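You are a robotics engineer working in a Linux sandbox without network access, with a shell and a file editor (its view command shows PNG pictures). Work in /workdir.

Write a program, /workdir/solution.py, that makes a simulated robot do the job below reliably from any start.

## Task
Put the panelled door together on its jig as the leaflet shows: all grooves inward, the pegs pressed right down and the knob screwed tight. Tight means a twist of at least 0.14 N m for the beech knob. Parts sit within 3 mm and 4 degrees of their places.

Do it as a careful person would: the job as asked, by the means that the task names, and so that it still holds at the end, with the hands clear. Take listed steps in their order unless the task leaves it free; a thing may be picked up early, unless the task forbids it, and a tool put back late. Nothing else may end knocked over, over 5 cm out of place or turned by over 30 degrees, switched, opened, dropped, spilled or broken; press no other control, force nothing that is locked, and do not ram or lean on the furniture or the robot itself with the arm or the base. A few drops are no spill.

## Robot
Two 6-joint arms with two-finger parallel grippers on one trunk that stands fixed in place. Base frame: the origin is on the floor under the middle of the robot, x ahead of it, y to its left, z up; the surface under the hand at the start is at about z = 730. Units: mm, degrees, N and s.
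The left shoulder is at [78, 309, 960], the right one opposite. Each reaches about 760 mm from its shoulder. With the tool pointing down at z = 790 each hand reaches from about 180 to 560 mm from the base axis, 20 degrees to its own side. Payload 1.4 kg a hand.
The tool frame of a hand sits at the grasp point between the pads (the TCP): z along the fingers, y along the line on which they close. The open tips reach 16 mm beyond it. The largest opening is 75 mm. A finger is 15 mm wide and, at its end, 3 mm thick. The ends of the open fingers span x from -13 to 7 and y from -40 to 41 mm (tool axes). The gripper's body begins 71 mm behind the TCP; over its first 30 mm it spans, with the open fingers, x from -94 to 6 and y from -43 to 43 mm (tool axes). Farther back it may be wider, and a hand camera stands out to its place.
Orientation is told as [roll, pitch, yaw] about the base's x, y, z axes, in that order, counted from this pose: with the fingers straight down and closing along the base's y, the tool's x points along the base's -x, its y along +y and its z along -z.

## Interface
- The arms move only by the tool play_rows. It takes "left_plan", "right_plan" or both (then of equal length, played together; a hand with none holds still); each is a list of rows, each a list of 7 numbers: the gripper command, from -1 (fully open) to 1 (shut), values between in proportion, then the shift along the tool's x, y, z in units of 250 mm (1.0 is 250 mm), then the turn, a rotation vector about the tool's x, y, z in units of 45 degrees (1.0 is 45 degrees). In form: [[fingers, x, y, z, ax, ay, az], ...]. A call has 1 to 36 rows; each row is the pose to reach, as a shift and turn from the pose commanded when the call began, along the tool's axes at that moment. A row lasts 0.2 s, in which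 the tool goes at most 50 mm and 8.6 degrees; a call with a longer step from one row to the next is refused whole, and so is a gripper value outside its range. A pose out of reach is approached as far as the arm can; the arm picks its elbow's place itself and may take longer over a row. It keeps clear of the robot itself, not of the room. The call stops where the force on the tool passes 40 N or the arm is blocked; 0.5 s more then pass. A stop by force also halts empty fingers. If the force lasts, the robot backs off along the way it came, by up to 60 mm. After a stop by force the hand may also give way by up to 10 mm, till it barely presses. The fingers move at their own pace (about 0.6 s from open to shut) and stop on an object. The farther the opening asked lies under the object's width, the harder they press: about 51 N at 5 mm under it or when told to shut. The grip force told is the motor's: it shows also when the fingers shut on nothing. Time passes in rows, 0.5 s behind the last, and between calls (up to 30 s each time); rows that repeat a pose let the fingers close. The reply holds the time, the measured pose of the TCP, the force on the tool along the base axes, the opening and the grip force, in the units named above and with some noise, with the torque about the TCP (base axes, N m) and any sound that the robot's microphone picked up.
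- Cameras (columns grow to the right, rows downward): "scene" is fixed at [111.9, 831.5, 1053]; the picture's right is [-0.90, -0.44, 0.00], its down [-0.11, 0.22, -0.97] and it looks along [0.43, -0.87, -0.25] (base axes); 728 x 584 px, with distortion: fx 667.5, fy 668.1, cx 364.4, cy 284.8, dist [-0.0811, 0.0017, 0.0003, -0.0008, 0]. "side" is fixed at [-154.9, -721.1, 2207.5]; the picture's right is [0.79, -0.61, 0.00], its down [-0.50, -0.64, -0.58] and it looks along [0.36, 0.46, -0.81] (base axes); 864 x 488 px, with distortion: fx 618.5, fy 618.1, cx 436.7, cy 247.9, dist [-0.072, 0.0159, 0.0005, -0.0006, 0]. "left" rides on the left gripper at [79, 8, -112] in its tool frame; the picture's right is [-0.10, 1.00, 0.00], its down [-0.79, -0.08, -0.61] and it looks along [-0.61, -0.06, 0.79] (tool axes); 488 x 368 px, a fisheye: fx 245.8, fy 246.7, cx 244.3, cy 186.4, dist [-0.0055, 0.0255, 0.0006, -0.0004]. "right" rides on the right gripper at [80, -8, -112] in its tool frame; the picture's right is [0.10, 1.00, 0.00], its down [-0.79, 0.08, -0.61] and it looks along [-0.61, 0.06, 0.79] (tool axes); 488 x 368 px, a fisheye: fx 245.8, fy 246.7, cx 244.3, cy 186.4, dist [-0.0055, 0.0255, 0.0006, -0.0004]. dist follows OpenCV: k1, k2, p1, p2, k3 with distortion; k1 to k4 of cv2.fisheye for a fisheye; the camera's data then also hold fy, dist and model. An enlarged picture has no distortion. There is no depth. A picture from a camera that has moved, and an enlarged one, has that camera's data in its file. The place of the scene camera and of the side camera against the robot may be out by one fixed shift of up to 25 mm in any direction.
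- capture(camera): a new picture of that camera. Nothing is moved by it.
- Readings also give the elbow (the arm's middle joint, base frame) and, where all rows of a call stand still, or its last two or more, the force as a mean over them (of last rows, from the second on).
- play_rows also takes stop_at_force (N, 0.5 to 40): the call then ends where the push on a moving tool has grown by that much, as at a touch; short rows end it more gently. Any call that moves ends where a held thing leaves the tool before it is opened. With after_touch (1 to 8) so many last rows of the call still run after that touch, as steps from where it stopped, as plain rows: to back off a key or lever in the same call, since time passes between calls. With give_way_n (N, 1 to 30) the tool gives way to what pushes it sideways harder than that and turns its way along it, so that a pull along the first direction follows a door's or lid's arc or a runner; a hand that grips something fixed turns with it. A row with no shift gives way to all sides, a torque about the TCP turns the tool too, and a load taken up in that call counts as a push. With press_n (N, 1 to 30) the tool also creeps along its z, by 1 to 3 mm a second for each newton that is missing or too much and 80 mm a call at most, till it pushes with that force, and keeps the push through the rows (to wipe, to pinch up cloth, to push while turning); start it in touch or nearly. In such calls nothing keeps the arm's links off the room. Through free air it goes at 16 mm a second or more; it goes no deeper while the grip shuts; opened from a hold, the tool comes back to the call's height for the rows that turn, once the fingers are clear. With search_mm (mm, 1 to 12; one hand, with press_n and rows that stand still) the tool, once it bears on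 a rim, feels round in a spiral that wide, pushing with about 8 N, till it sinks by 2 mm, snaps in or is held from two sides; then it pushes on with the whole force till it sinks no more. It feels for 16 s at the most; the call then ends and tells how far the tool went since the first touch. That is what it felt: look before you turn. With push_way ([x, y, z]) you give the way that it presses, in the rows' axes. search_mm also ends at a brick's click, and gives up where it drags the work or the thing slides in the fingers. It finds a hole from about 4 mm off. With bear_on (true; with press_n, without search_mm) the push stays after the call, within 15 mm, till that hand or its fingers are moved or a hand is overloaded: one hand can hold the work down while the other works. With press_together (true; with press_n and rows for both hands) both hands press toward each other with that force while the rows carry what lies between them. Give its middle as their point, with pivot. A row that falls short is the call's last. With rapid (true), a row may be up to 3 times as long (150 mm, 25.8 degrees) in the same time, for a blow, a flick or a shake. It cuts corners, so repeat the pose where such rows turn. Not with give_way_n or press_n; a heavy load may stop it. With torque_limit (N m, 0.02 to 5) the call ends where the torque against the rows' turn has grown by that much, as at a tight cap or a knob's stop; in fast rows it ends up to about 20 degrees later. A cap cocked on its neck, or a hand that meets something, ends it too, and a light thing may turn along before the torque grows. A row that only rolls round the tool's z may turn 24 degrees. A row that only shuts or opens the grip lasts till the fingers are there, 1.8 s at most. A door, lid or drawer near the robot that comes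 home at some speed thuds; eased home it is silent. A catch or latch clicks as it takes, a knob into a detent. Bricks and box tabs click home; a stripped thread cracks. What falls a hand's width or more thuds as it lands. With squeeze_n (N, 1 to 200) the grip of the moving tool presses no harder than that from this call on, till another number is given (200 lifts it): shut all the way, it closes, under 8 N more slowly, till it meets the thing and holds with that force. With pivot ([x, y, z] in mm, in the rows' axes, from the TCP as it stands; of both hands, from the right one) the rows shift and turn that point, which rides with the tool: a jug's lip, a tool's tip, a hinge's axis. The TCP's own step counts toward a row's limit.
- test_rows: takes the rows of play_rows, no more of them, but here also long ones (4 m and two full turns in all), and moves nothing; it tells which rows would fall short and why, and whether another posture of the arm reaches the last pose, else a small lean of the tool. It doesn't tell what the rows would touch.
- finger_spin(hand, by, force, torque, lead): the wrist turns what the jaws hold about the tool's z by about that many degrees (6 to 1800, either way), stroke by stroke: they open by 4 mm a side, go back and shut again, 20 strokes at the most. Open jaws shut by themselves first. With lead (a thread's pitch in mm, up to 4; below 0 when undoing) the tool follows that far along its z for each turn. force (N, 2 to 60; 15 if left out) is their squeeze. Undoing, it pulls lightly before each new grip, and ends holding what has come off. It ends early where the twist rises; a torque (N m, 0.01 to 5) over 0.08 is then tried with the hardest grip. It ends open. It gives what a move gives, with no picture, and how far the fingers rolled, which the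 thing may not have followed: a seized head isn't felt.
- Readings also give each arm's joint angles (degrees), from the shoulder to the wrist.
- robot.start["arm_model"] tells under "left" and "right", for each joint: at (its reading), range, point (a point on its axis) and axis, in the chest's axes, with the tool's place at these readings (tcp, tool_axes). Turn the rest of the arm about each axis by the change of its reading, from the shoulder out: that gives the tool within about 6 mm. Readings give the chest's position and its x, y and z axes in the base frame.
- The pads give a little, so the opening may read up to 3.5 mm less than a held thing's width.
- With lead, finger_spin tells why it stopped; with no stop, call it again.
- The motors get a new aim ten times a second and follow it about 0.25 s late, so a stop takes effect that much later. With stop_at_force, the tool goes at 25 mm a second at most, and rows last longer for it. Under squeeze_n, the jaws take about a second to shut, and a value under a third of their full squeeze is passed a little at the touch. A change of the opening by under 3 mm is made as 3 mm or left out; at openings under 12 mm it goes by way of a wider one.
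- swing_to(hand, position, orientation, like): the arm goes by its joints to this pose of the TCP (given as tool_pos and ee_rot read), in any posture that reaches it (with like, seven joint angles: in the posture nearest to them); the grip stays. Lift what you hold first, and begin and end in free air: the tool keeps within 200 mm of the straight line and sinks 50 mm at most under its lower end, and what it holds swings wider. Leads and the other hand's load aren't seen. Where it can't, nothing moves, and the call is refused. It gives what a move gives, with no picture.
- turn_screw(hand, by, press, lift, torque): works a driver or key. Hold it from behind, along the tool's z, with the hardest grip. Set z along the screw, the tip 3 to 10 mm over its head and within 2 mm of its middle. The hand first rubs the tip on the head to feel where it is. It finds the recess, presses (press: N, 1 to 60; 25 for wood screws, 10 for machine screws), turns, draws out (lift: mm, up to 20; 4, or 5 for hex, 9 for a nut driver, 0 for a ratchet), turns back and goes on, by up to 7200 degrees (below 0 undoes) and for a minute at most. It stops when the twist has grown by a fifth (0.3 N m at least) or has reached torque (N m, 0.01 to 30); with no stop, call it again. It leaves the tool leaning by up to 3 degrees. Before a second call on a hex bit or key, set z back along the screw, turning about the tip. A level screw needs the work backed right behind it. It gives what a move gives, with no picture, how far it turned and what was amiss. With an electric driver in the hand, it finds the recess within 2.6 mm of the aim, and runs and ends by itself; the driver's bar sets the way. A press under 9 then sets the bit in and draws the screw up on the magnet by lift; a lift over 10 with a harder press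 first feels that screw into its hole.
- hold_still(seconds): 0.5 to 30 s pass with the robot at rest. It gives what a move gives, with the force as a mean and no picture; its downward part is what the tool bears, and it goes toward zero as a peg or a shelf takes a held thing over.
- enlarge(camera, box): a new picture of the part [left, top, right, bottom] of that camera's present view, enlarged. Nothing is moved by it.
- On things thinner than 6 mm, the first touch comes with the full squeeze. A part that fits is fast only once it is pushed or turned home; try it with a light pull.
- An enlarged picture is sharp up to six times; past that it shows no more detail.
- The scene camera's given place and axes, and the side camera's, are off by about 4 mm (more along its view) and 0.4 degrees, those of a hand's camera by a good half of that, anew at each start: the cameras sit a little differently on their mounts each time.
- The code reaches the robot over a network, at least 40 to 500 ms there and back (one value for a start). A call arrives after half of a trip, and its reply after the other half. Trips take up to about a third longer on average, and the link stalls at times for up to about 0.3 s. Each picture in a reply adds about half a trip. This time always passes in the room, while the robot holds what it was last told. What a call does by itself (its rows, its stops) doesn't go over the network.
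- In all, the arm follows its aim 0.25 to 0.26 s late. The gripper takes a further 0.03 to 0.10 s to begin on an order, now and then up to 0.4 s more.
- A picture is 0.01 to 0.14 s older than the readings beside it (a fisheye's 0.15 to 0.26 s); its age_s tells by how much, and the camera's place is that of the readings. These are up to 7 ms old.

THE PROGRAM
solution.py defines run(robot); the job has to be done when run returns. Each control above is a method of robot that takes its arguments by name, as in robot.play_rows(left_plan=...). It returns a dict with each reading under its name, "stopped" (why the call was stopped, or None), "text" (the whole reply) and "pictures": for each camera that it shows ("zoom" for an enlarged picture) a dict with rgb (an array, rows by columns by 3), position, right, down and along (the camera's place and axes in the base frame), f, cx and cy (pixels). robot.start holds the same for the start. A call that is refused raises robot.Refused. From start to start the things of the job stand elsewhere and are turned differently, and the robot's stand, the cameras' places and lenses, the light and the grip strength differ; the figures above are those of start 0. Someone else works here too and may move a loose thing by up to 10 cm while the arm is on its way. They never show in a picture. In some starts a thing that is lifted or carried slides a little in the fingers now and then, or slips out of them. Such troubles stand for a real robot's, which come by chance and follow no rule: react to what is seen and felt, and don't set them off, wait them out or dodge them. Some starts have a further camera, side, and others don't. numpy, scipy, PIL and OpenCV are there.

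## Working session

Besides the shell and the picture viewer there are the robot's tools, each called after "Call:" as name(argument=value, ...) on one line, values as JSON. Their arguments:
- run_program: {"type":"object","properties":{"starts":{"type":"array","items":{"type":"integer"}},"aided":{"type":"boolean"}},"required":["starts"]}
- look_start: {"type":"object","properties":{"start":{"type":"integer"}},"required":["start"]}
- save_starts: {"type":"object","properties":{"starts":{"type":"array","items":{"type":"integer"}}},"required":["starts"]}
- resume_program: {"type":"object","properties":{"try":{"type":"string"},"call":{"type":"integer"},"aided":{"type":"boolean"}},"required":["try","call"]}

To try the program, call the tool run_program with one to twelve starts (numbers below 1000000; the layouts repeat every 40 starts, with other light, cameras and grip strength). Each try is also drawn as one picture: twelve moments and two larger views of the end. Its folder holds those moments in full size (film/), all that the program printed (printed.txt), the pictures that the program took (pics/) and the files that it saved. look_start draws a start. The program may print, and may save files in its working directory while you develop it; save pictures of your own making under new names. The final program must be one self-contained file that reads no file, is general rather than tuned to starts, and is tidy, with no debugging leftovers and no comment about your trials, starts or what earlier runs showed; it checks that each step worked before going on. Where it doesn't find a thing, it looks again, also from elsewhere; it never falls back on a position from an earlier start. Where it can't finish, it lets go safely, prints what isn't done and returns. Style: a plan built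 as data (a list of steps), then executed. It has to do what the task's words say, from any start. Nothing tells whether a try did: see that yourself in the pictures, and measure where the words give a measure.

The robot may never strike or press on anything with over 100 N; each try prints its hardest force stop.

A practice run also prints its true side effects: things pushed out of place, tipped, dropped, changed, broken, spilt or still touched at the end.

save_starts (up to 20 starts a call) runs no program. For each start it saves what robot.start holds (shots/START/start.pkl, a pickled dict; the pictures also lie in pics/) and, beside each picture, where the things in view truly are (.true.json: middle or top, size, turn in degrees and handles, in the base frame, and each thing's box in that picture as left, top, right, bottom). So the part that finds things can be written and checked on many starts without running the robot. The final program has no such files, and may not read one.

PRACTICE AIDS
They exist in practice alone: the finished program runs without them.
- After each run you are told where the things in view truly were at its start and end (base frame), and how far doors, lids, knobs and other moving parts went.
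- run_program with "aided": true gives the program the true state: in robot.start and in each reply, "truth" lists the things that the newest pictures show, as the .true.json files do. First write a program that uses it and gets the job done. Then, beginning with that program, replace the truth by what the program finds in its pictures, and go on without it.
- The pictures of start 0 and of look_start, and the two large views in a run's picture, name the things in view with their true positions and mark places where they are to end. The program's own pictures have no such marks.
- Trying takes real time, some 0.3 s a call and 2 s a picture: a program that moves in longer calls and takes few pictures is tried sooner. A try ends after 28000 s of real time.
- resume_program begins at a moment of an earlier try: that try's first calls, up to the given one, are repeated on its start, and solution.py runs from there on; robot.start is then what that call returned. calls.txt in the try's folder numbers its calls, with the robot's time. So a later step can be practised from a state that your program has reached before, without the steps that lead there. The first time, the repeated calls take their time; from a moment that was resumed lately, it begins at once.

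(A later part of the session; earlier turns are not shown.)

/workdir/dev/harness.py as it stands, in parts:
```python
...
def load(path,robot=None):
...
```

```bash
cd /workdir; cat dev/src/3_vision.py; cat dev/replay.py dev/ed.py; ls /tmp/*.py; ls runs | tail -20
```

```text
# ------------------------------------------------------------------ pictures

class View:
    """One picture with its lens, and the part of it that the hand's own gripper leaves free."""

    def __init__(self, picture):
        self.rgb = picture["rgb"]
        self.size = np.array(self.rgb.shape[1::-1])
        self.f = np.array([picture["f"], picture.get("fy", picture["f"])])
        self.centre = np.array([picture["cx"], picture["cy"]])
        self.fisheye = picture.get("model") == "fisheye"
        self.dist = np.array(picture.get("dist", [0, 0, 0, 0]), float)
        u, _, v = np.linalg.svd(np.array([picture["right"], picture["down"], picture["along"]], float).T)
        self.given = pose(picture["position"])
        self.given[:3, :3] = u @ v
        self.wood = self.rgb.astype(np.float32) @ np.float32([0.9, 0.3, -0.45])
        self.free = np.ones(self.rgb.shape[:2], np.uint8)
        self.camera, self.contrast = self.given, 20.0

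    def bend(self, angle):
        a2, k = angle * angle, self.dist
        return 1 + a2 * (k[0] + a2 * (k[1] + a2 * (k[2] + a2 * k[3])))

    def project(self, points):
        if self.fisheye:
            r = np.hypot(points[:, 0], points[:, 1]) + 1e-9
            angle = np.arctan2(r, points[:, 2])
            scale = angle * self.bend(angle) / r
        else:
            scale = 1 / np.maximum(points[:, 2], 1.0)
            scale *= 1 + self.dist[0] * np.minimum((points[:, :2] ** 2).sum(1) * scale ** 2, 1.5)
        return points[:, :2] * scale[:, None] * self.f + self.centre

    def rays(self, pixels):
        u = (pixels - self.centre) / self.f
        if not self.fisheye:
            return unit(np.c_[u, np.ones(len(u))])
        angle = r = np.hypot(*u.T) + 1e-9
        for _ in range(5):
            angle = r / self.bend(angle)
        return np.c_[u * (np.sin(angle) / r)[:, None], np.cos(angle)]

    def shows(self, points, margin=4, masked=True):
        """Pixels of points in the camera's frame, and which of them are in sight."""
        px = self.project(points)
        ok = (points[:, 2] > 0.42 * np.linalg.norm(points, axis=1)) & ((px > margin) & (px < self.size - 1 - margin)).all(1)
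        if masked:
            ok[ok] = self.free[px[ok, 1].round().astype(int), px[ok, 0].round().astype(int)] > 0
        return px, ok

    def hide_gripper(self, mount, gap):
        slabs = [np.r_[a, b] for sign in (-1, 1) for c in [finger_corners(gap, sign)] for a, b in zip(c, c[1:])]
        slabs += [np.array(list(itertools.product((-94, 8), (y, y + 23), (-59, -100)))) for y in (-46, -23, 0, 23)]
        for corners in slabs:
            hull = cv2.convexHull(self.project(apply(inv(mount), corners)).clip(-5000, 5000).round().astype(np.int32))
            cv2.fillConvexPoly(self.free, hull, 0)
        self.free = cv2.erode(self.free, np.ones((3, 3), np.uint8), iterations=int(2 + self.f[0] / 130))

    def sample(self, image, pixels):
        p = pixels.astype(np.float32)
        return cv2.remap(image, p[..., 0], p[..., 1], cv2.INTER_CUBIC, borderMode=cv2.BORDER_REPLICATE)

    def edge_profiles(self, pixels, normals, reach):
        """Steps along each normal, and by how many percent the picture gets lighter across each step."""
        steps = np.arange(-reach - 1.25, reach + 1.3, 0.5)
        along = np.c_[normals[:, 1], -normals[:, 0]]
        line = pixels[:, None] + steps[:, None] * normals[:, None]
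        level = sum(self.sample(self.wood, line + k * along[:, None]) for k in (-1.3, 0, 1.3)) / 3
        return (steps[3:] + steps[:-3]) / 2, (level[:, 3:] - level[:, :-3]) * 100 / (level.mean(1, keepdims=True).clip(0) + 15)


def plan_map(views, grid, screens, board=None):
    """The pictures laid on a level grid of points: 1 where it is light, -1 where dark, 0 where unseen.

    Where the board's points are given, light means lighter than the board nearby, which holds in a shadow too.
    """
    total, weight = np.zeros(grid.shape[:2], np.float32), np.full(grid.shape[:2], 1e-9, np.float32)
    for view in views:
        local = apply(inv(view.camera), grid.reshape(-1, 3))
        px, ok = view.shows(local)
        steep = (view.camera[2, 3] - grid[0, 0, 2]) / np.linalg.norm(local, axis=1)
        ok &= steep > (0 if board is None else 0.7)
        ok[ok] = cast(screens, view.camera[:3, 3], unit(local[ok]) @ view.camera[:3, :3].T)[2] < 0
        if ok.sum() > 500:
            seen = ok.reshape(total.shape)
            level = np.maximum(view.sample(view.wood, px.clip(-1e4, 1e4).reshape(*total.shape, 2)), 0) + 5
            if board is None:
                dark, light = np.percentile(level[seen], (8, 95))
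                signed = 4 * (level - dark) / max(light - dark, 0.6 * dark) - 2
            else:
                ground = np.where(seen, cv2.blur(level, (3, 3)), np.float32(999)) * board
                signed = (np.log(level / (cv2.morphologyEx(ground, cv2.MORPH_OPEN, np.ones((35, 35))) + 1)) - 0.5) / 0.25 * board
            w = seen * steep.reshape(total.shape) ** 10
            total += w * signed.clip(-1, 1)
            weight += w
    return total / weight


def level_grid(xs, ys, z, step):
    x, y = np.meshgrid(np.arange(*xs, step), np.arange(*ys, step), indexing="ij")
    return np.dstack([x, y, np.full(x.shape, float(z))])


def footprint(shape, T, grid, grow=0.0):
    """Which grid points lie under the shape at pose T."""
    p = apply(inv(T), grid.reshape(-1, 3))[:, None, :2]
    inside = (p > shape.boxes[:, :2, 0] - grow) & (p < shape.boxes[:, :2, 1] + grow)
    return inside.all(2).any(1).reshape(grid.shape[:2])


def best_match(image, grid, radius, yaws, zones):
    """The score and pose at which a pattern fits the plan map best.

    zones(patch, T) gives, for the pattern at pose T, pairs of a sign (1 for light) and the patch's points in that zone.
    """
    step = grid[1, 0, 0] - grid[0, 0, 0]
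    half = step * math.ceil(radius / step)
    patch = level_grid((-half, half + 1), (-half, half + 1), 0, step)
    found = []
    for yaw in yaws:
        pattern = zones(patch, flat(0, 0, yaw))
        kernel = sum(sign * zone / zone.sum() for sign, zone in pattern) / len(pattern)
        score = cv2.filter2D(image, -1, kernel.astype(np.float32), borderType=cv2.BORDER_CONSTANT)
        i, j = np.unravel_index(score.argmax(), score.shape)
        found.append((score[i, j], flat(*grid[i, j, :2], yaw)))
    return max(found, key=lambda match: match[0])


def board_zones(patch, T):
    """Light table beside the board, dark between its ends, the light stile and fence, the dark work area."""
    x, y, _ = apply(inv(T), patch).transpose(2, 0, 1)
    y = np.abs(y)
    return [(1, (np.abs(x) < 150) & (y > 405) & (y < 445)), (-1, (np.abs(x) < 170) & (y > 330) & (y < 398)),
            (1, (x > 178) & (x < 210) & (y < 400)), (1, (x > 50) & (x < 100) & (y < 170)),
            (-1, (x > -170) & (x < 45) & (y < 170)), (-1, (x > 0) & (x < 45) & (y < 170)),
            (-1, (x > 40) & (x < 170) & (y > 176) & (y < 205))]


def part_zones(shape):
    """A light footprint within a dark rim."""
    return lambda patch, T: [(1, footprint(shape, T, patch)),
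                             (-1, footprint(shape, T, patch, 10) & ~footprint(shape, T, patch, 2))]


def box_hits(boxes, origin, ways):
    """For each ray and box the distance to it (inf for a miss) and the axis of the face that is hit."""
    t = (boxes - origin[:, None]) / np.where(np.abs(ways) < 1e-9, 1e-9, ways)[:, None, :, None]
    near, far = np.minimum(t[..., 0], t[..., 1]), np.maximum(t[..., 0], t[..., 1]).min(2)
    enter = near.max(2)
    return np.where((enter < far) & (enter > 0), enter, np.inf), near.argmax(2)


def cast(things, origin, ways, skip=None):
    """Distance, tone and index of what each ray meets first; beyond the board lies the light table.

    With skip, that thing is left out and the holes count too: this gives the background of its outline.
    """
    depth, tone, which = np.full(len(ways), np.inf), np.full(len(ways), TOP), np.full(len(ways), -1)
    for k, thing in enumerate(things):
        if k == skip:
            continue
        back = inv(thing.pose())
        start, local = apply(back, origin), ways @ back[:3, :3].T
        i = np.nonzero(box_hits(thing.shape.bounds[None], start, local)[0][:, 0] < depth)[0]
        reach, axis = box_hits(thing.shape.boxes, start, local[i])
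        box, row = reach.argmin(1), np.arange(len(i))
        nearer = reach[row, box] < depth[i]
        i, box, row = i[nearer], box[nearer], row[nearer]
        depth[i], which[i] = reach[row, box], k
        tone[i] = thing.shape.tones[box, (axis[row, box] == 2).astype(int)]
        for *middle, radius in thing.shape.holes if skip is not None else ():
            tone[i[np.linalg.norm(start + local[i] * depth[i, None] - middle, axis=1) < radius + 1.5]] = UNSURE
    return depth, tone, which


class Edges:
    """Edge points of one body in one view, with picture normals that point from dark to light.

    Sharp points lie right against the dark; the others have a side face of unknown brightness beside them.
    """

    def __init__(self, view, body, points, normals, sharp):
        self.view, self.body, self.points, self.normals, self.sharp = view, body, points, normals, sharp
        self.found = self.strength = None

    def linearise(self):
        """Pixels, their change along the normals for a twist of the body, and pixels per mm."""
        world = apply(self.body.pose(), self.points)
        local = apply(inv(self.view.camera), world)
        px = self.view.project(local)
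        slope = np.stack([((self.view.project(local + 0.01 * axis) - px) * self.normals).sum(1) / 0.01
                          for axis in self.view.camera[:3, :3]], 1)
        return px, np.c_[slope, np.cross(world, slope)], np.linalg.norm(slope, axis=1)

    def search(self, reach):
        px = self.view.project(apply(inv(self.view.camera) @ self.body.pose(), self.points))
        steps, rise = self.view.edge_profiles(px, self.normals, reach)
        k = (rise * np.exp(-0.4 * (steps / reach) ** 2))[:, 1:-1].argmax(1) + 1
        before, peak, after = (rise[np.arange(len(k)), k + d] for d in (-1, 0, 1))
        offset = 0.25 * (before - after) / np.minimum(before - 2 * peak + after, -1e-6)
        self.found = (px * self.normals).sum(1) + steps[k] + offset.clip(-0.5, 0.5)
        self.strength = np.where(np.abs(offset) < 0.5, peak, 0)


def picture_normals(view, local, ways):
    along = unit(view.project(local + 0.1 * ways) - view.project(local))
    return np.c_[-along[:, 1], along[:, 0]]


def seen_at(view, things, pixels, skip=None):
    return cast(things, view.camera[:3, 3], view.rays(pixels) @ view.camera[:3, :3].T, skip)[:2]


def box_edges(view, things, wanted):
    """The edges of the wanted things where the camera should see a light top against something darker."""
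    pieces = []
    for k, thing in enumerate(things):
        if thing in wanted and not thing.shape.round:
            T = inv(view.camera) @ thing.pose()
            local = apply(T, thing.shape.edges)
            px, ok = view.shows(local)
            normals = picture_normals(view, local[ok], thing.shape.edge_ways[ok] @ T[:3, :3].T)
            pieces.append((np.full(ok.sum(), k), thing.shape.edges[ok], np.linalg.norm(local[ok], axis=1), normals, px[ok]))
    if not pieces:
        return []
    owner, points, distance, normals, px = map(np.concatenate, zip(*pieces))
    (depth0, tone0), (depth1, tone1) = (seen_at(view, things, px + offset * normals) for offset in (-0.04, 0.04))
    on_edge = np.minimum(np.abs(depth0 - distance), np.abs(depth1 - distance)) < 1.2
    dark, light = np.minimum(tone0, tone1), np.maximum(tone0, tone1)
    normals *= np.sign(tone1 - tone0)[:, None]
    i = np.nonzero(on_edge & (dark >= 0) & (dark < TOP) & (light == TOP))[0]
    below, above = (seen_at(view, things, px[i] + offset * normals[i])[1] for offset in (-2.5, 2.5))
    sharp = np.zeros(len(owner), bool)
    sharp[i] = (below == DARK) & (dark[i] == DARK)
    i = i[(above == TOP) & (below != TOP)]
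    return [Edges(view, things[k], points[j], normals[j], sharp[j]) for k in np.unique(owner[i]) for j in [i[owner[i] == k]]]


def marked_edges(view, things, body, points, ways, outward, tone, skip=None, masked=True):
    """Outline points of something of this tone that show against the opposite tone."""
    T = inv(view.camera) @ body.pose()
    local = apply(T, points)
    px, ok = view.shows(local, masked=masked)
    normals = picture_normals(view, local, ways @ T[:3, :3].T)
    normals *= np.sign(((view.project(local + 0.1 * outward @ T[:3, :3].T) - px) * normals).sum(1))[:, None]
    for offset in (0.3, 3.0):
        depth, behind = seen_at(view, things, px + offset * normals, skip)
        ok &= (behind == TOP - tone) & (depth > np.linalg.norm(local, axis=1) - 1.5 * offset - 1)
    return [Edges(view, body, points[ok], normals[ok] * (1 if tone == DARK else -1), ok[ok])] if ok.any() else []


def round_outline(shape, eye):
    """Points, directions and outward normals of the outline of a turned part seen from eye."""
    axis = unit(np.array([0, 0, shape.height / 2]) - eye)
    a = unit(np.cross(axis, (0.6, 0.8, 0.01)))
    rays = shape.skin - eye
    plane = np.c_[rays @ a, rays @ np.cross(axis, a)] / (rays @ axis)[:, None]
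    loop = shape.skin[cv2.convexHull((plane * 1000).astype(np.float32), returnPoints=False).ravel()]
    ways = np.roll(loop, -1, 0) - loop
    run = np.r_[0, np.cumsum(np.linalg.norm(ways, axis=1))]
    at = np.arange(0, run[-1], 2.0)
    k = np.searchsorted(run, at, "right") - 1
    at, k = (v[(loop[k, 2] > shape.waist) == (loop[k, 2] + ways[k, 2] > shape.waist)] for v in (at, k))
    points = loop[k] + unit(ways[k]) * (at - run[k])[:, None]
    outward = unit(np.cross(ways[k], points - eye))
    return points, unit(ways[k]), outward * np.sign((outward * (points - loop.mean(0))).sum(1))[:, None]


def expected_edges(view, things, wanted):
    edges = box_edges(view, things, wanted)
    for k, thing in enumerate(things):
        if thing in wanted and thing.shape.round:
            outline = round_outline(thing.shape, apply(inv(thing.pose()), view.camera[:3, 3]))
            lit = (outline[2][:, 2] < 0.1) | (thing.hand is None) | (thing.shape.tone == DARK)    # the hand shades the top
            edges += marked_edges(view, things, thing, *(v[lit] for v in outline), thing.shape.tone, skip=k)
        elif thing in wanted and thing.shape.holes:
            points = np.concatenate([ring(r, z, 16, x, y) for x, y, z, r in thing.shape.holes])
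            outward = np.tile(ring(1, 0), (len(thing.shape.holes), 1))
            edges += marked_edges(view, things, thing, points, np.cross((0, 0, 1), outward), outward, DARK)
    return edges


def finger_edges(view, things, hand):
    points, ways, outward = [], [], []
    for sign, (line, out) in itertools.product((-1, 1), zip(FINGER_OUTLINES, (-1, 1))):
        ends = np.array(line, float) * (1, sign, 1)
        points.append(np.linspace(*ends, 8))
        ways.append(np.tile(unit(ends[1] - ends[0]), (8, 1)))
        outward.append(np.tile((0, sign * out, 0), (8, 1)))
    return marked_edges(view, things, hand, *map(np.concatenate, (points, ways, outward)), DARK, masked=False)

"""Offline: views and readings of a logged run."""
import glob,os,json,pickle
from harness import *
from PIL import Image
def looks(run):
    """{call number of the capture: (arm name, last reply, [views])}"""
    log=pickle.load(open(f'/workdir/runs/{run}/log.pkl','rb'))
    fs=sorted([f for f in glob.glob(f'/workdir/runs/{run}/pics/*.json') if not os.path.basename(f).startswith('000') and not f.endswith('true.json')],key=lambda f:int(os.path.basename(f).split('_')[0]))
    caps=[];last=None
    for n,k,kw,r in log:
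        if 'left_tool_pos' in r: last=r
        if k in('capture','enlarge'): caps.append((n,k,kw['camera'],last))
    out={}
    for f,(n,k,a,r) in zip(fs[len(fs)-len(caps):],caps):
        if k=='capture': cur=out[n]=(a,r,[f])
        else: cur[2].append(f)
    return out
def view(f):
    j=json.load(open(f));j['rgb']=np.array(Image.open(f[:-5]+'.png').convert('RGB'));return View(j)
def at(job,L,n):
    a,r,fs=L[n];arm=job.arms[a=='right'];arm.note(r);arm.views=[view(f) for f in fs];return arm
def sub(f,*pairs):
    p='/workdir/dev/src/'+f;import glob;p=glob.glob(p+'*')[0];s=open(p).read()
    for a,b in zip(pairs[::2],pairs[1::2]):
        assert s.count(a)==1,(s.count(a),a)
        s=s.replace(a,b)
    open(p,'w').write(s)
def between(f,a,b,new):
    import glob;p=glob.glob('/workdir/dev/src/'+f+'*')[0];s=open(p).read();assert s.count(a)==1,(s.count(a),a);i=s.index(a);j=s.index(b,i+len(a)) if b else len(s);open(p,'w').write(s[:i]+new+s[j:])
/tmp/a.py
/tmp/b.py
/tmp/c.py
/tmp/e.py
/tmp/ja.py
/tmp/jb.py
/tmp/k.py
/tmp/k2.py
/tmp/kn.py
/tmp/lg.py
/tmp/m.py
/tmp/pf.py
/tmp/plot.py
/tmp/t1.py
/tmp/t2.py
/tmp/t3.py
/tmp/t4.py
/tmp/t5.py
/tmp/t6.py
/tmp/t7.py
/tmp/t8.py
/tmp/t9.py
020_start8
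021_start8
022_start8
023_start8
024_start8
025_start8
026_start8
027_start8
028_start8
029_start8
030_start8
031_start8
032_start8
033_start8
034_start8
035_start8
036_start8
037_start8
038_start42
038_start45
```

```bash
cd /workdir; cat /tmp/kn.py; cat /tmp/lg.py; grep -n "=====\|!!\|Trying\|TROUBLE" runs/038_start42/trace.txt; tail -60 runs/038_start42/trace.txt | cut -c1-220
```

```text
import pickle,sys
for n,k,kw,r in pickle.load(open(f'runs/{sys.argv[1]}/log.pkl','rb')):
    if n>int(sys.argv[2]) and k=='play_rows':
        a='left' if 'left_plan' in kw else 'right'
        if (r[a+'_finger_gap']<35 or r['stopped']) and len(kw[a+'_plan'])>2: print(n,a[0],len(kw[a+'_plan']),r['time'],r[a+'_tool_pos'],r[a+'_ee_rot'][2],r[a+'_moment'][2],r[a+'_gripper_force'],r[a+'_finger_gap'],r[a+'_ft_force'],r.get('heard',''),(r['stopped'] or '')[:20])
import pickle,sys
for n,k,kw,r in pickle.load(open(f'/workdir/runs/{sys.argv[1]}/log.pkl','rb')):
    if int(sys.argv[2])<=n<=int(sys.argv[3]) and 'time' in r and k not in('capture','enlarge'):
        a=kw.get('hand') or ('left' if 'left_plan' in kw else 'right')
        print(n,k[:5],a[0],len(kw.get(a+'_plan',[])),r['time'],r[a+'_tool_pos'],r[a+'_ee_rot'],r[a+'_ft_force'],r[a+'_finger_gap'],r.get('heard',''),r.get('stopped') or '')
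1:[0 0s] ===== 0 finding the jig
3:[0 0s] ===== 1 finding the parts
12:[23 110s] finding the parts: not found: knob. Trying again.
18:[34 150s] ===== 2 middle rail
33:[60 206s] ===== 3 right end rail
48:[85 259s] ===== 4 left end rail
72:[129 358s] ===== 5 first short panel
94:[170 445s] ===== 6 first long panel
118:[217 555s] ===== 7 short muntin
140:[258 642s] ===== 8 long muntin
161:[300 732s] ===== 9 second short panel
190:[353 849s] ===== 10 second long panel
221:[413 984s] ===== 11 knob stile
238:[439 1036s] ===== 12 left peg of the knob stile
247:[458 1078s]   !! play_rows None snap
250:[463 1084s] ===== 13 left peg of the hinge stile
259:[480 1122s]   !! play_rows None snap
262:[485 1128s] ===== 14 right peg of the knob stile
274:[516 1193s]   !! play_rows None snap
277:[520 1196s] ===== 15 right peg of the hinge stile
293:[554 1264s]   !! play_rows None snap
296:[558 1268s] ===== 16 knob on its stud
316:[594 1348s] ===== 17 knob screwed tight
334:[682 1596s]   !! play_rows stopped in row 10 (left hand): the held thing left the tool; the commanded pose is now the measured one None
335:[682 1596s] knob screwed tight: the left arm was stopped: stopped in row 10 (left hand): the held thing left the tool; the commanded pose is now the measured one. Trying again.
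338:[695 1629s]   !! play_rows stopped in row 11 (left hand): the held thing left the tool; the commanded pose is now the measured one None
339:[695 1629s] knob screwed tight: the left arm was stopped: stopped in row 11 (left hand): the held thing left the tool; the commanded pose is now the measured one. Trying again.
343:[715 1681s]   !! play_rows stopped in row 11 (left hand): the held thing left the tool; the commanded pose is now the measured one None
344:[715 1681s] TROUBLE the left arm was stopped: stopped in row 11 (left hand): the held thing left the tool; the commanded pose is now the measured one
[535 1227s]   tap aim [  65.8 -138.5   13. ] got [  66.3 -135.5   18.9] [1.5, 0.1, 4.5]
[536 1229s]   tap aim [  65.7 -139.9   13. ] got [  67.2 -138.8   18.6] [1.0, 0.3, 4.3]
[537 1232s]   tap aim [  66.3 -139.3   13. ] got [  67.2 -138.1   18.5] [1.5, -0.1, 5.5]
[538 1234s]   tap aim [  65.6 -137.9   13. ] got [  65.7 -138.4   17.1] [0.5, -0.6, 3.8]
[547 1249s]  look r (66.7 -139.9 71.1|9.6 -0.2 -90.1) corr [1.1 1.5 1. ] lm:38/0.53/0.1 p:27/1.00/1.0 F(66.3 -137.8 3.4|0.0 0.0 0.0) [1.3 0.6 0.3] 29.8
[549 1254s]   tap aim [  66.2 -140.4   47.2] got [  67.  -138.8   54.7] [1.5, 0.1, 3.8]
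[550 1256s]   tap aim [  65.8 -141.4   47.2] got [  66.3 -140.    54.5] [1.7, 0.9, 3.6]
[554 1264s]   !! play_rows None snap
[558 1268s]  look r (69.3 -141.7 71.2|9.6 -0.9 -90.2) corr [0.6 0.1 1.2] j:155/0.78/0.7 er:71/0.77/0.7 lm:38/0.11/0.1 p:13/0.54/0.5 F(66.3 -137.8 3.4|0.0 0.0 0.0) [ 3.5  0.6 -0.2] 0.0
[558 1268s] DONE 15 right peg of the hinge stile (from 520) (66.3 -137.8 3.4|0.0 0.0 0.0)
[558 1268s] ===== 16 knob on its stud
[558 1268s] > pick knob right off0 tilt0
[561 1276s]  look r (-128.7 -370.3 55.4|0.1 0.4 0.8) corr [-1.4  1.9 -0.8] k:53/1.00/1.0 F(-128.0 -372.3 0.0|0.0 0.0 0.8) [ 1.3 -0.4  0.3] 49.8
[564 1284s] < pick True
[565 1284s]  look r (-126.9 -372.7 57.0|-0.2 0.1 0.6) corr [-0.3 -0.4 -0.1] k:9/1.00/1.0 L(-127.1 -372.2 28.0|-0.2 0.0 0.7) [ 0.6  0.4 -0.8] 28.6
[565 1284s] > put_down knob right off0 tilt0
[567 1289s]  look r (-146.7 -111.8 41.0|-0.1 -0.3 44.8) corr [ 1.4 -1.8  0.4] ks:35/0.86/0.6 k:9/1.00/1.0 L(-147.1 -111.5 12.0|-0.1 -0.3 44.8) [ 0.3 -0.4 -0.3] 28.6
[569 1293s]  look r (-150.7 -109.7 31.5|0.0 0.1 45.3) corr [-0.9  0.4  0.3] k:9/1.00/1.0 L(-151.4 -109.3 2.6|-0.0 0.1 45.3) [-0.1  0.9  1. ] 28.6
[570 1296s] > release knob right off0 tilt0
[574 1301s]  look r (-149.4 -109.8 57.3|0.0 0.3 44.9) corr [ 0.2 -0.3 -0.2] er:30/0.77/0.8 k:53/0.98/0.9 F(-151.5 -110.8 0.0|0.0 0.0 44.8) [ 1.5  1.1 -0.1] 49.6
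[574 1301s] > pick knob left off0 tilt0
[578 1317s]  look l (-149.1 -110.5 60.0|-0.1 -0.1 -44.9) corr [ 0.2  0.9 -0.2] k:55/1.00/1.0 F(-151.5 -110.7 0.0|0.0 0.0 44.8) [-0.6  0.3 -0.3] 49.8
[581 1325s] < pick True
[582 1325s]  look l (-152.2 -110.1 54.9|0.4 0.5 -45.4) corr [-0.8 -0.4 -0.3] k:10/1.00/1.0 L(-152.9 -109.4 26.0|0.2 0.1 -45.3) [-0.1  0.8  0. ] 28.6
[584 1329s]  look l (-92.3 -6.2 72.1|0.4 0.7 -30.5) corr [ 0.2 -1.2 -0.1] k:0/0.00/0.0 L(-93.3 -5.6 43.3|0.3 0.4 -30.4) [ 0.8  0.  -0.2] 28.6
[585 1332s]   tap aim [-92.5  -4.5  12. ] got [-91.1  -5.5  19.2] [0.0, -1.3, 4.9]
[587 1332s]  look l (-90.3 -5.7 48.7|-0.3 -0.1 -30.2) corr [0.1 0.  0.7] k:0/0.00/0.0 L(-90.9 -5.4 19.5|-0.4 -0.5 -30.0) [ 0.  -1.3  4.9] 28.6
[589 1337s]   tap aim [-93.3  26.   23. ] got [-90.7  24.2  31. ] [1.0, -0.5, 6.6]
[590 1339s]   tap aim [-94.4  26.7  23. ] got [-93.   25.4  25.4] [-0.6, -0.4, 3.4]
[594 1348s] DONE 16 knob on its stud (from 558) (-92.5 25.4 24.0|0.0 0.0 0.0)
[594 1348s] ===== 17 knob screwed tight
[597 1354s]  look l (-93.2 27.3 79.9|0.3 0.6 44.9) corr [ 0.1  0.2 -0.5] k:0/0.00/0.0 F(-92.5 25.4 24.0|0.0 0.0 0.0) [-0.1  0.9  0. ] 49.6
[603 1372s]  look l (-92.4 26.3 50.5|0.1 0.4 44.8) corr [ 0.6 -0.7  0.1] k:0/0.00/0.0 F(-92.5 25.4 23.6|0.0 0.0 0.0) [-1.1  0.7  0.6] 49.8
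[608 1387s]  look l (-93.2 27.3 49.8|0.2 0.5 45.0) corr [-0.2 -0.2 -0. ] k:0/0.00/0.0 F(-92.5 25.4 23.2|0.0 0.0 0.0) [0.6 0.1 0.5] 49.9
[613 1401s]  look l (-93.9 27.2 50.8|0.2 0.6 45.1) corr [-0.2 -0.1  0.1] k:0/0.00/0.0 F(-92.5 25.4 22.7|0.0 0.0 0.0) [-0.7  0.3 -0.2] 49.9
[618 1416s]  look l (-93.5 27.7 50.1|0.3 0.5 45.0) corr [ 0.1 -0.3  0.3] k:0/0.00/0.0 F(-92.5 25.4 22.3|0.0 0.0 0.0) [-0.9  0.5  0.2] 49.9
[623 1430s]  look l (-91.2 26.4 48.7|0.1 0.2 45.2) corr [-0.1  0.   0.1] k:0/0.00/0.0 F(-92.5 25.4 21.9|0.0 0.0 0.0) [ 0.2  0.4 -0.2] 49.8
[628 1444s]  look l (-92.0 26.1 48.2|0.2 0.1 45.0) corr [-0.2 -0.  -0.3] k:0/0.00/0.0 F(-92.5 25.4 21.5|0.0 0.0 0.0) [ 1.  -0.8 -0.5] 49.8
[633 1459s]  look l (-93.1 26.6 47.8|0.2 0.6 45.0) corr [ 0.1 -0.3  0.5] k:0/0.00/0.0 F(-92.5 25.4 21.1|0.0 0.0 0.0) [-0.8 -0.1 -0.2] 49.9
[638 1474s]  look l (-92.7 27.1 47.2|0.2 0.4 45.0) corr [ 0.1  0.1 -0. ] k:0/0.00/0.0 F(-92.5 25.4 20.7|0.0 0.0 0.0) [ 0.2  0.2 -0.1] 49.9
[643 1488s]  look l (-91.6 25.9 46.7|0.1 0.2 44.9) corr [-0.2  0.  -0.1] k:0/0.00/0.0 F(-92.5 25.4 20.2|0.0 0.0 0.0) [ 0.7 -0.4 -0.2] 49.9
[648 1503s]  look l (-92.5 25.9 47.2|0.2 0.2 45.0) corr [-0.3 -0.4  0.2] k:0/0.00/0.0 F(-92.5 25.4 20.0|0.0 0.0 0.0) [ 0.2 -0.5  0.4] 49.9
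[653 1517s]  look l (-93.5 26.9 47.4|0.3 0.6 44.9) corr [-0.1 -0.3  0.1] k:0/0.00/0.0 F(-92.5 25.4 20.0|0.0 0.0 0.0) [-0.8  0.2  0.5] 49.8
[658 1532s]  look l (-91.6 27.0 47.2|0.1 0.2 45.0) corr [-0.1  0.3  0. ] k:0/0.00/0.0 F(-92.5 25.4 20.0|0.0 0.0 0.0) [0.3 0.5 0.4] 49.9
[663 1546s]  look l (-93.6 26.1 47.1|0.3 0.4 44.7) corr [0.  0.  0.3] k:0/0.00/0.0 F(-92.5 25.4 20.0|0.0 0.0 0.0) [ 0.4 -0.1 -0.3] 49.9
[668 1560s]  look l (-92.0 26.6 47.2|0.2 0.1 45.0) corr [-0.3  0.1 -0.1] k:0/0.00/0.0 F(-92.5 25.4 20.0|0.0 0.0 0.0) [0.4 0.1 0.3] 49.9
[673 1575s]  look l (-93.4 27.2 47.1|0.2 0.5 44.9) corr [-0.   0.1  0.1] k:0/0.00/0.0 F(-92.5 25.4 20.0|0.0 0.0 0.0) [ 0.3 -0.6  0.2] 49.8
[679 1588s]  look l (-91.9 26.9 46.9|0.2 0.4 45.0) corr [ 0.   0.3 -0.1] k:0/0.00/0.0 F(-92.5 25.4 20.0|0.0 0.0 0.0) [-0.2  0.6  0.2] 50.6
[682 1596s]   !! play_rows stopped in row 10 (left hand): the held thing left the tool; the commanded pose is now the measured one None
[682 1596s] knob screwed tight: the left arm was stopped: stopped in row 10 (left hand): the held thing left the tool; the commanded pose is now the measured one. Trying again.
[687 1605s]  look l (-90.9 25.9 79.9|-0.1 -0.2 45.0) corr [-0.2  0.  -0.1] k:0/0.00/0.0 F(-92.5 25.4 20.0|0.0 0.0 0.0) [ 0.6 -1.   0.7] 49.9
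[693 1623s]  look l (-91.9 26.5 46.8|0.1 0.1 45.0) corr [ 0.1  0.6 -0.1] k:0/0.00/0.0 F(-92.5 25.4 20.0|0.0 0.0 0.0) [1.2 0.2 0. ] 49.8
[695 1629s]   !! play_rows stopped in row 11 (left hand): the held thing left the tool; the commanded pose is now the measured one None
[695 1629s] knob screwed tight: the left arm was stopped: stopped in row 11 (left hand): the held thing left the tool; the commanded pose is now the measured one. Trying again.
[700 1637s]  look l (-92.6 25.8 80.3|-0.1 -0.2 44.7) corr [-0.3 -0.2  0.2] k:0/0.00/0.0 F(-92.5 25.4 20.0|0.0 0.0 0.0) [-0.7 -0.3  0.3] 49.8
[708 1662s]  look l (-93.5 26.4 47.8|0.2 0.3 45.0) corr [-0.1 -0.   0.1] k:0/0.00/0.0 F(-92.5 25.4 20.0|0.0 0.0 0.0) [-1.3 -0.5 -0.1] 49.8
[713 1676s]  look l (-91.8 26.3 46.7|0.2 0.2 45.0) corr [ 0.   0.1 -0.3] k:0/0.00/0.0 F(-92.5 25.4 20.0|0.0 0.0 0.0) [ 1.5 -0.9 -0.2] 49.8
[715 1681s]   !! play_rows stopped in row 11 (left hand): the held thing left the tool; the commanded pose is now the measured one None
[715 1681s] TROUBLE the left arm was stopped: stopped in row 11 (left hand): the held thing left the tool; the commanded pose is now the measured one
[715 1681s] SNAP 
```

```bash
cd /workdir; grep -n "=====\|!!\|Trying\|TROUBLE" runs/038_start45/trace.txt; sed -n '/===== 7/,$p' runs/038_start45/trace.txt | cut -c1-220 | head -80; ls runs/038_start45 | head -5; nproc; free -m
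```

```text
1:[0 0s] ===== 0 finding the jig
3:[0 0s] ===== 1 finding the parts
9:[12 72s] ===== 2 middle rail
25:[38 141s] ===== 3 right end rail
49:[79 250s] ===== 4 left end rail
74:[126 375s] ===== 5 first short panel
98:[172 492s] ===== 6 first long panel
122:[218 608s] ===== 7 short muntin
152:[272 744s] ===== 8 long muntin
176:[315 859s] ===== 9 second short panel
203:[388 1043s] second short panel: the short panel does not go home. Trying again.
216:[438 1171s] second short panel: the short panel does not go home. Trying again.
229:[488 1299s] TROUBLE the short panel does not go home
[218 608s] ===== 7 short muntin
[218 608s] > pick short muntin left off0 tilt0
[222 626s]  look l (-130.2 272.3 50.0|0.3 11.4 90.2) corr [ 1.9  0.5 -0.2] sm:76/0.95/0.9 F(-137.6 270.5 0.0|0.0 0.0 90.0) [ 0.1  0.2 -1.5] 50.0
[227 636s] < pick True
[228 636s]  look l (-122.6 269.7 61.7|0.2 10.1 90.2) corr [ 0.5 -0.1  0.1] sm:45/0.87/0.6 L(-126.8 267.6 33.9|-0.0 7.6 90.2) [-0.4  0.2  0.9] 29.2
[228 636s] > put_down short muntin left off0 tilt0
[231 650s]  look l (-56.9 -56.0 48.5|-1.5 -2.5 -134.7) corr [-1.8  0.1 -1.4] hs:56/0.70/0.3 sm:43/0.91/0.6 L(-55.4 -54.8 20.4|1.5 0.4 -134.6) [-0.5  1.  -1. ] 29.2
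[233 654s]  look l (-54.7 -55.1 38.2|-2.5 -3.9 -134.7) corr [ 0.2  0.8 -0.5] hs:58/0.71/0.3 sm:43/0.91/0.6 L(-52.9 -54.3 10.0|1.1 0.0 -134.6) [ 0.5 -1.3 -0.2] 29.2
[234 658s] > release short muntin left off0 tilt0
[238 664s]  look l (-47.6 -53.4 73.0|-1.6 -5.2 -134.6) corr [-0.9 -0.6  0. ] hs:21/0.86/0.6 sm:70/1.00/1.0 lp:59/0.75/0.5 F(-52.8 -51.0 0.0|0.0 0.0 -130.4) [0.3 1.4 0.5] 49.1
[238 664s] > pick short muntin left off0 tilt0
[241 669s]  look l (-45.6 -54.4 62.6|0.1 -1.5 -130.3) corr [-0.6 -0.3 -0.2] hs:31/0.77/0.4 sm:76/1.00/1.0 lp:47/0.79/0.7 F(-52.9 -51.1 0.0|0.0 0.0 -130.3) [0.2 0.2 0.4] 49.1
[246 686s] < pick True
[247 686s]  look l (-49.1 -51.7 52.8|0.7 -0.5 -129.9) corr [-0.5 -0.4 -0.4] hs:60/0.65/0.2 sm:38/0.92/0.6 lp:39/0.74/0.7 L(-48.3 -50.9 30.2|0.7 -0.6 -129.9) [ 0.4  0.1 -0.3] 29.2
[249 691s]  look l (-86.1 79.9 43.7|0.3 -1.1 -89.8) corr [-0.7 -0.1 -0.4] sm:38/0.89/0.5 L(-85.6 80.9 21.7|0.4 -1.1 -89.8) [ 0.2 -1.3 -0.2] 29.2
[249 691s]  look l (-86.1 79.9 43.7|0.3 -1.1 -89.8) corr [-0.7 -0.1 -0.4] sm:38/0.89/0.5 L(-85.7 81.1 22.1|0.5 -1.2 -89.9) [ 0.2 -1.3 -0.2] 29.2
[249 691s]  look l (-86.1 79.9 43.7|0.3 -1.1 -89.8) corr [-0.7 -0.1 -0.4] sm:38/0.89/0.5 L(-85.7 81.1 22.2|0.5 -1.3 -89.9) [ 0.2 -1.3 -0.2] 29.2
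[251 696s]  look l (-86.3 80.5 41.7|0.2 -1.2 -89.5) corr [-0.1  0.2  0.1] sm:31/1.00/1.0 L(-85.8 81.6 19.7|0.4 -1.3 -89.6) [-0.3  0.7  5.3] 29.2
[251 696s] > feed short muntin left off0 tilt0
[255 704s]  look l (-80.8 82.5 32.8|0.5 0.7 -89.2) corr [-0.8 -0.  -0.5] sm:34/0.82/0.6 L(-81.1 84.1 9.9|-2.0 0.4 -89.2) [-2.7  0.2  2.9] 29.8
[257 709s]  look l (-79.9 82.2 32.2|0.8 1.5 -89.0) corr [-0.5  0.2 -0.1] sm:30/0.93/0.9 L(-80.6 82.8 8.3|-4.4 0.9 -89.0) [-1.7 -1.3  2.3] 30.0
[259 714s]  look l (-62.1 78.7 32.5|0.2 -2.0 -89.5) corr [0.6 0.1 0. ] sm:20/1.00/1.0 L(-61.2 78.6 8.0|-6.6 -2.2 -89.9) [ 0.3 -0.6  0.5] 29.8
[261 719s]  look l (-32.9 78.4 32.6|-0.7 -3.1 -89.6) corr [0.5 0.2 0.3] sm:20/1.00/1.0 L(-31.5 77.6 8.2|-8.1 -3.3 -90.1) [ 0.   0.6 -0.2] 29.8
[261 719s] < feed True
[261 719s] > release short muntin left off0 tilt0
[265 726s]  look l (-26.9 78.3 74.8|0.3 -3.8 -89.3) corr [-0.8 -0.6 -0. ] sm:52/0.67/0.3 F(-28.7 79.9 0.0|0.0 0.0 -89.0) [ 1.  -0.1 -0.5] 38.9
[265 726s] > nudge short muntin
[268 731s]  look l (-47.2 79.8 54.9|0.3 -1.4 -89.4) corr [0.6 0.1 0.1] sm:47/0.68/0.5 F(-28.6 80.1 0.0|0.0 0.0 -88.8) [-0.4  1.  -0.3] 0.0
[272 744s]  look l (-34.8 78.6 81.1|0.7 -0.6 -89.1) corr [-0.   0.1 -0.1] sm:27/0.07/0.0 F(-10.7 80.6 0.0|0.0 0.0 -88.9) [-0.4  0.5 -0.4] 0.0
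[272 744s] DONE 7 short muntin (from 218) (-10.7 80.6 0.0|0.0 0.0 -88.9)
[272 744s] ===== 8 long muntin
[272 744s] > pick long muntin left off0 tilt-8
[275 752s]  look l (-70.7 290.0 61.1|-7.6 -1.0 -89.9) corr [-0.5 -0.3  0.1] lm:105/1.00/1.0 F(-75.9 290.5 0.0|0.0 0.0 90.0) [-0.4 -0.7  0.1] 49.6
[280 768s] < pick True
[281 768s]  look l (-69.1 289.7 60.3|-7.9 -1.0 -89.6) corr [-0.2 -0.1  0.2] lm:59/1.00/1.0 L(-68.8 288.2 34.9|0.2 -0.9 -89.8) [ 0.   0.2 -0.7] 29.2
[283 775s]  look l (-83.3 -53.9 45.4|-7.8 -1.2 -89.3) corr [ 0.5  0.6 -0.5] lm:65/0.95/0.9 L(-82.9 -55.4 20.2|0.3 -1.1 -89.5) [-0.5  0.3 -0.9] 29.2
[285 779s]  look l (-86.0 -53.2 35.6|-7.6 -0.9 -89.6) corr [ 0.3  0.3 -0.4] mr:30/0.30/0.2 lm:57/0.96/0.9 L(-85.8 -54.6 10.5|0.5 -0.8 -89.8) [-0.1  1.5 -1.1] 29.2
[285 779s] > feed long muntin left off0 tilt-8
[289 788s]  look l (-82.3 -53.4 29.5|-7.3 0.5 -89.6) corr [-1.8 -1.2 -0.1] lm:53/0.98/0.9 L(-82.6 -54.6 4.6|1.1 0.6 -89.9) [-2.9  0.1  0.1] 29.6
[291 792s]  look l (-81.3 -53.2 28.6|-7.0 1.2 -89.3) corr [-1.2 -0.1 -0.1] lm:54/0.96/0.9 L(-82.0 -54.3 3.5|1.7 1.3 -89.5) [-2.  -1.  -1.2] 29.6
[293 798s]  look l (-77.7 -55.0 27.7|-7.2 0.9 -88.4) corr [-0.4  0.3 -0.2] lm:57/0.91/0.7 L(-78.5 -54.7 2.4|3.7 1.0 -88.0) [-1.4 -2.7  0.4] 29.8
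[295 803s]  look l (-74.1 -56.3 27.8|-7.2 2.0 -88.3) corr [-0.6 -0.2  0.3] lm:64/0.20/0.0 L(-75.4 -55.7 2.4|3.4 2.1 -87.9) [-5.5  0.  -0.8] 30.7
[295 803s]  look l (-74.1 -56.4 27.8|-7.2 2.0 -88.3) corr [-0.6 -0.2  0.3] lm:64/0.97/0.8 L(-75.4 -55.4 2.3|3.8 1.7 -85.1) [-5.5  0.  -0.8] 30.7
[297 808s]  look l (-73.0 -56.7 27.7|-7.2 2.4 -88.4) corr [-0.5  0.  -0.1] lm:64/0.94/0.8 L(-74.4 -55.9 2.6|3.0 2.1 -84.4) [-5.   0.5 -0.8] 30.9
[299 814s]  look l (-57.2 -54.6 26.9|-7.0 -1.2 -89.2) corr [ 0.4 -0.2 -0. ] lm:54/0.15/0.0 L(-57.0 -54.0 2.1|1.6 -1.7 -84.8) [ 0.4 -1.  -0.7] 29.6
[299 814s]  look l (-57.2 -54.7 26.8|-7.0 -1.2 -89.2) corr [ 0.4 -0.2 -0.1] lm:41/0.95/0.9 L(-56.6 -53.1 3.0|-3.8 -0.7 -88.7) [ 0.4 -1.  -0.7] 29.6
[301 820s]  look l (-29.5 -54.6 28.0|-7.5 -2.4 -89.1) corr [0.7 0.3 0.5] lm:39/1.00/1.0 L(-28.4 -53.2 3.6|-2.6 -1.9 -88.9) [ 0.2 -0.3 -1.8] 29.8
[301 820s] < feed True
[301 820s] > release long muntin left off0 tilt-8
[305 827s]  look l (-19.4 -55.1 67.9|-6.5 -3.3 -88.6) corr [-0.  -0.2  0. ] lm:77/0.99/1.0 F(-28.5 -53.8 0.0|0.0 0.0 -89.0) [-0.2 -0.2 -0.6] 38.9
[305 827s] > nudge long muntin
[310 845s]  look r (-54.6 -53.7 42.5|0.0 0.1 90.0) corr [ 0.1 -0.2 -0.2] hs:82/0.80/0.6 lm:69/0.91/0.8 F(-28.4 -54.3 0.0|0.0 0.0 -89.1) [-1.3 -1.3 -0.1] 0.0
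[315 859s]  look r (-39.5 -52.6 45.3|-0.2 -0.1 89.8) corr [ 0.2 -0.5 -0.2] lm:33/0.97/1.0 F(-12.6 -55.0 0.0|0.0 0.0 -90.1) [-0.6  0.1  0.4] 0.0
[315 859s] DONE 8 long muntin (from 272) (-12.6 -55.0 0.0|0.0 0.0 -90.1)
[315 859s] ===== 9 second short panel
[315 859s] > pick short panel right off0 tilt0
[318 867s]  look r (-48.9 -229.2 47.7|-0.1 -0.1 90.2) corr [-0.1  1.  -0.1] ks:63/0.73/0.6 sp:68/1.00/1.0 p:21/0.57/0.3 F(-48.2 -232.2 0.0|0.0 0.0 90.0) [-1.7  0.5  0.6] 75.0
[321 877s] < pick True
[322 877s]  look r (-48.9 -231.3 46.7|0.0 0.1 90.0) corr [-0.2  0.2 -0. ] sp:35/1.00/1.0 p:20/0.70/0.3 L(-49.0 -233.7 26.5|0.5 0.2 89.8) [ 0.3 -0.3 -0.5] 55.0
[324 884s]  look r (-103.6 84.7 31.8|-0.3 -0.3 89.8) corr [ 0.7 -0.5 -0.2] sm:34/0.15/0.0 sp:40/0.97/0.9 L(-103.6 82.1 11.5|0.7 -0.2 89.6) [0.1 0.  0. ] 55.0
[326 888s]  look r (-106.5 85.9 22.7|-0.9 -0.1 90.3) corr [-0.4  0.9 -0.2] sm:34/0.12/0.0 sp:40/0.95/0.8 L(-106.5 83.6 2.2|-0.2 -0.1 90.2) [-0.6 -0.8 -0.1] 55.0
[326 888s] > feed short panel right off0 tilt0
[330 897s]  look r (-99.7 83.8 20.5|-0.5 -0.2 90.1) corr [-0.6 -0.1 -0.3] sm:32/0.09/0.0 sp:37/0.97/0.8 L(-99.7 81.4 0.3|0.9 -0.3 90.0) [-1.1 -1.6  0.5] 55.6
[332 901s]  look r (-92.3 84.4 20.3|-0.8 -0.5 90.3) corr [-0.2 -0.2 -0.1] sm:28/0.00/0.0 sp:38/0.95/0.8 L(-92.2 83.0 -0.1|-0.1 -0.7 90.2) [0.3 1.3 2.3] 55.6
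[334 905s]  look r (-85.6 85.7 20.3|-0.2 -0.3 90.0) corr [-0.4  0.3  0.2] sm:25/0.00/0.0 sp:29/1.00/1.0 L(-85.7 84.7 -0.1|0.2 -0.5 89.9) [ 0.  -0.2  0.3] 55.6
[336 910s]  look r (-70.9 83.8 20.1|-0.6 -1.0 89.8) corr [-0.4  0.1 -0.3] sp:28/1.00/1.0 L(-70.7 83.0 -0.3|0.4 -1.2 89.8) [0.2 0.3 0.7] 55.6
[336 910s] < feed True
[336 910s] > release short panel right off0 tilt0
[340 917s]  look r (-71.6 82.4 45.0|-1.0 -0.8 89.8) corr [ 0.4 -0.1  0.1] sp:50/1.00/1.0 F(-70.9 82.4 0.0|0.0 0.0 89.7) [-0.1  0.2  0.2] 64.7
[340 917s] > nudge short panel
[343 922s]  look r (-109.0 83.0 43.9|-0.0 -0.2 90.0) corr [ 0.7 -0.3 -0.1] sm:34/0.62/0.5 sp:41/1.00/1.0 F(-70.9 82.5 0.0|0.0 0.0 89.7) [0.  0.3 0.5] 0.0
[352 950s]  look r (-95.1 83.8 46.6|-0.3 3.8 89.8) corr [ 0.3  0.2 -0.4] sp:21/1.00/1.0 F(-58.3 82.9 0.0|0.0 0.0 89.9) [ 1.1 -1.3  0.7] 0.0
[352 950s] > nudge short panel
[355 954s]  look r (-96.2 83.3 38.8|-0.4 0.4 89.8) corr [ 0.5 -0.3 -0.5] sp:19/0.95/0.9 F(-58.3 82.9 0.0|0.0 0.0 89.9) [ 0.3  0.7 -0.5] 0.0
[364 981s]  look r (-95.1 83.1 46.8|-0.5 3.9 89.9) corr [ 0.3  0.2 -0.4] sp:21/1.00/1.0 F(-58.2 82.6 0.0|0.0 0.0 89.7) [-0.2  0.9 -0.7] 0.0
[364 981s] > nudge short panel
[367 985s]  look r (-97.3 82.5 39.9|-0.4 0.2 90.0) corr [ 0.2 -0.  -0.2] sp:20/1.00/1.0 F(-58.2 82.6 0.0|0.0 0.0 89.7) [ 0.   0.4 -0.9] 0.0
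[376 1012s]  look r (-95.5 83.4 44.6|-0.5 3.8 90.0) corr [ 0.1  1.  -0.1] sm:58/0.81/0.5 sp:20/1.00/1.0 F(-58.3 82.0 0.0|0.0 0.0 90.0) [ 0.3 -0.8  0.9] 0.0
[376 1012s] > nudge short panel
[379 1016s]  look r (-96.5 80.6 38.3|-0.6 0.2 90.0) corr [ 0.3 -0.5 -0.3] sp:14/1.00/1.0 F(-58.3 81.9 0.0|0.0 0.0 90.0) [0.3 0.2 0.2] 0.0
calls.txt
film
film.png
log.pkl
look_0005.jpg
2
               total        used        free      shared  buff/cache   available
Mem:            3984         296        3666          13         245        3688
Swap:              0           0           0
```

```bash
cd /workdir; python3 - <<'E'
import pickle
L=pickle.load(open('runs/038_start45/log.pkl','rb'))
for n,k,kw,r in L:
    t=r.get('text','')
    if 218<=n<=234 and k=='play_rows': print(n,t.split('\n')[0][:300], r['left_joint angles'])
import re,collections
c=collections.Counter()
for run in ('038_start45','038_start42'):
  for n,k,kw,r in pickle.load(open(f'runs/{run}/log.pkl','rb')):
    t=r.get('text','')
    for l in t.split('\n'):
        if not re.match(r'^(left_|right_|time|chest)',l): c[re.sub(r'[-\d.]+','#',l)[:200]]+=1
for k,v in c.most_common(): print(v,k)
E
```

```text
219 time: 618.4 [-25.1, 2.0, 0.0, 98.0, 83.5, 92.0, -23.9]
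220 time: 620.0 [-25.1, 2.0, 0.0, 98.0, 83.6, 92.0, -23.9]
221 time: 626.4 [9.8, 5.0, 0.0, 147.4, 43.1, 89.9, 100.0]
223 time: 629.3 [10.2, 9.0, 0.0, 149.9, 36.3, 89.9, 100.5]
224 time: 630.5 [10.2, 9.0, 0.0, 149.9, 36.3, 89.9, 100.5]
225 time: 631.7 [10.2, 9.0, 0.0, 149.9, 36.3, 89.9, 100.5]
226 time: 633.8 [10.2, 9.2, 0.0, 150.2, 36.1, 89.8, 100.2]
227 time: 636.0 [10.4, 2.9, 0.0, 145.5, 45.9, 90.1, 100.6]
229 time: 645.2 [52.7, 38.6, 0.0, 86.1, 59.2, 92.6, -26.8]
230 time: 649.9 [66.0, 52.4, 0.0, 69.9, 58.2, 92.8, -68.2]
232 time: 654.1 [66.1, 51.9, 0.0, 73.4, 53.7, 93.6, -68.3]
234 time: 658.2 [66.3, 51.6, 0.0, 75.4, 51.7, 93.7, -68.1]
486 left joints allow a turn about the tool's z of: [#, #]
370 right joints allow a turn about the tool's z of: [#, #]
328 taken
11 # times; it has an f, cx and cy of its own
4 heard: snap
3 left hand out of reach, approached as far as the arm can: row # (row #: the arm would meet the robot's body; short by # mm and # degrees)
3 stopped in row # (left hand): the held thing left the tool; the commanded pose is now the measured one
```

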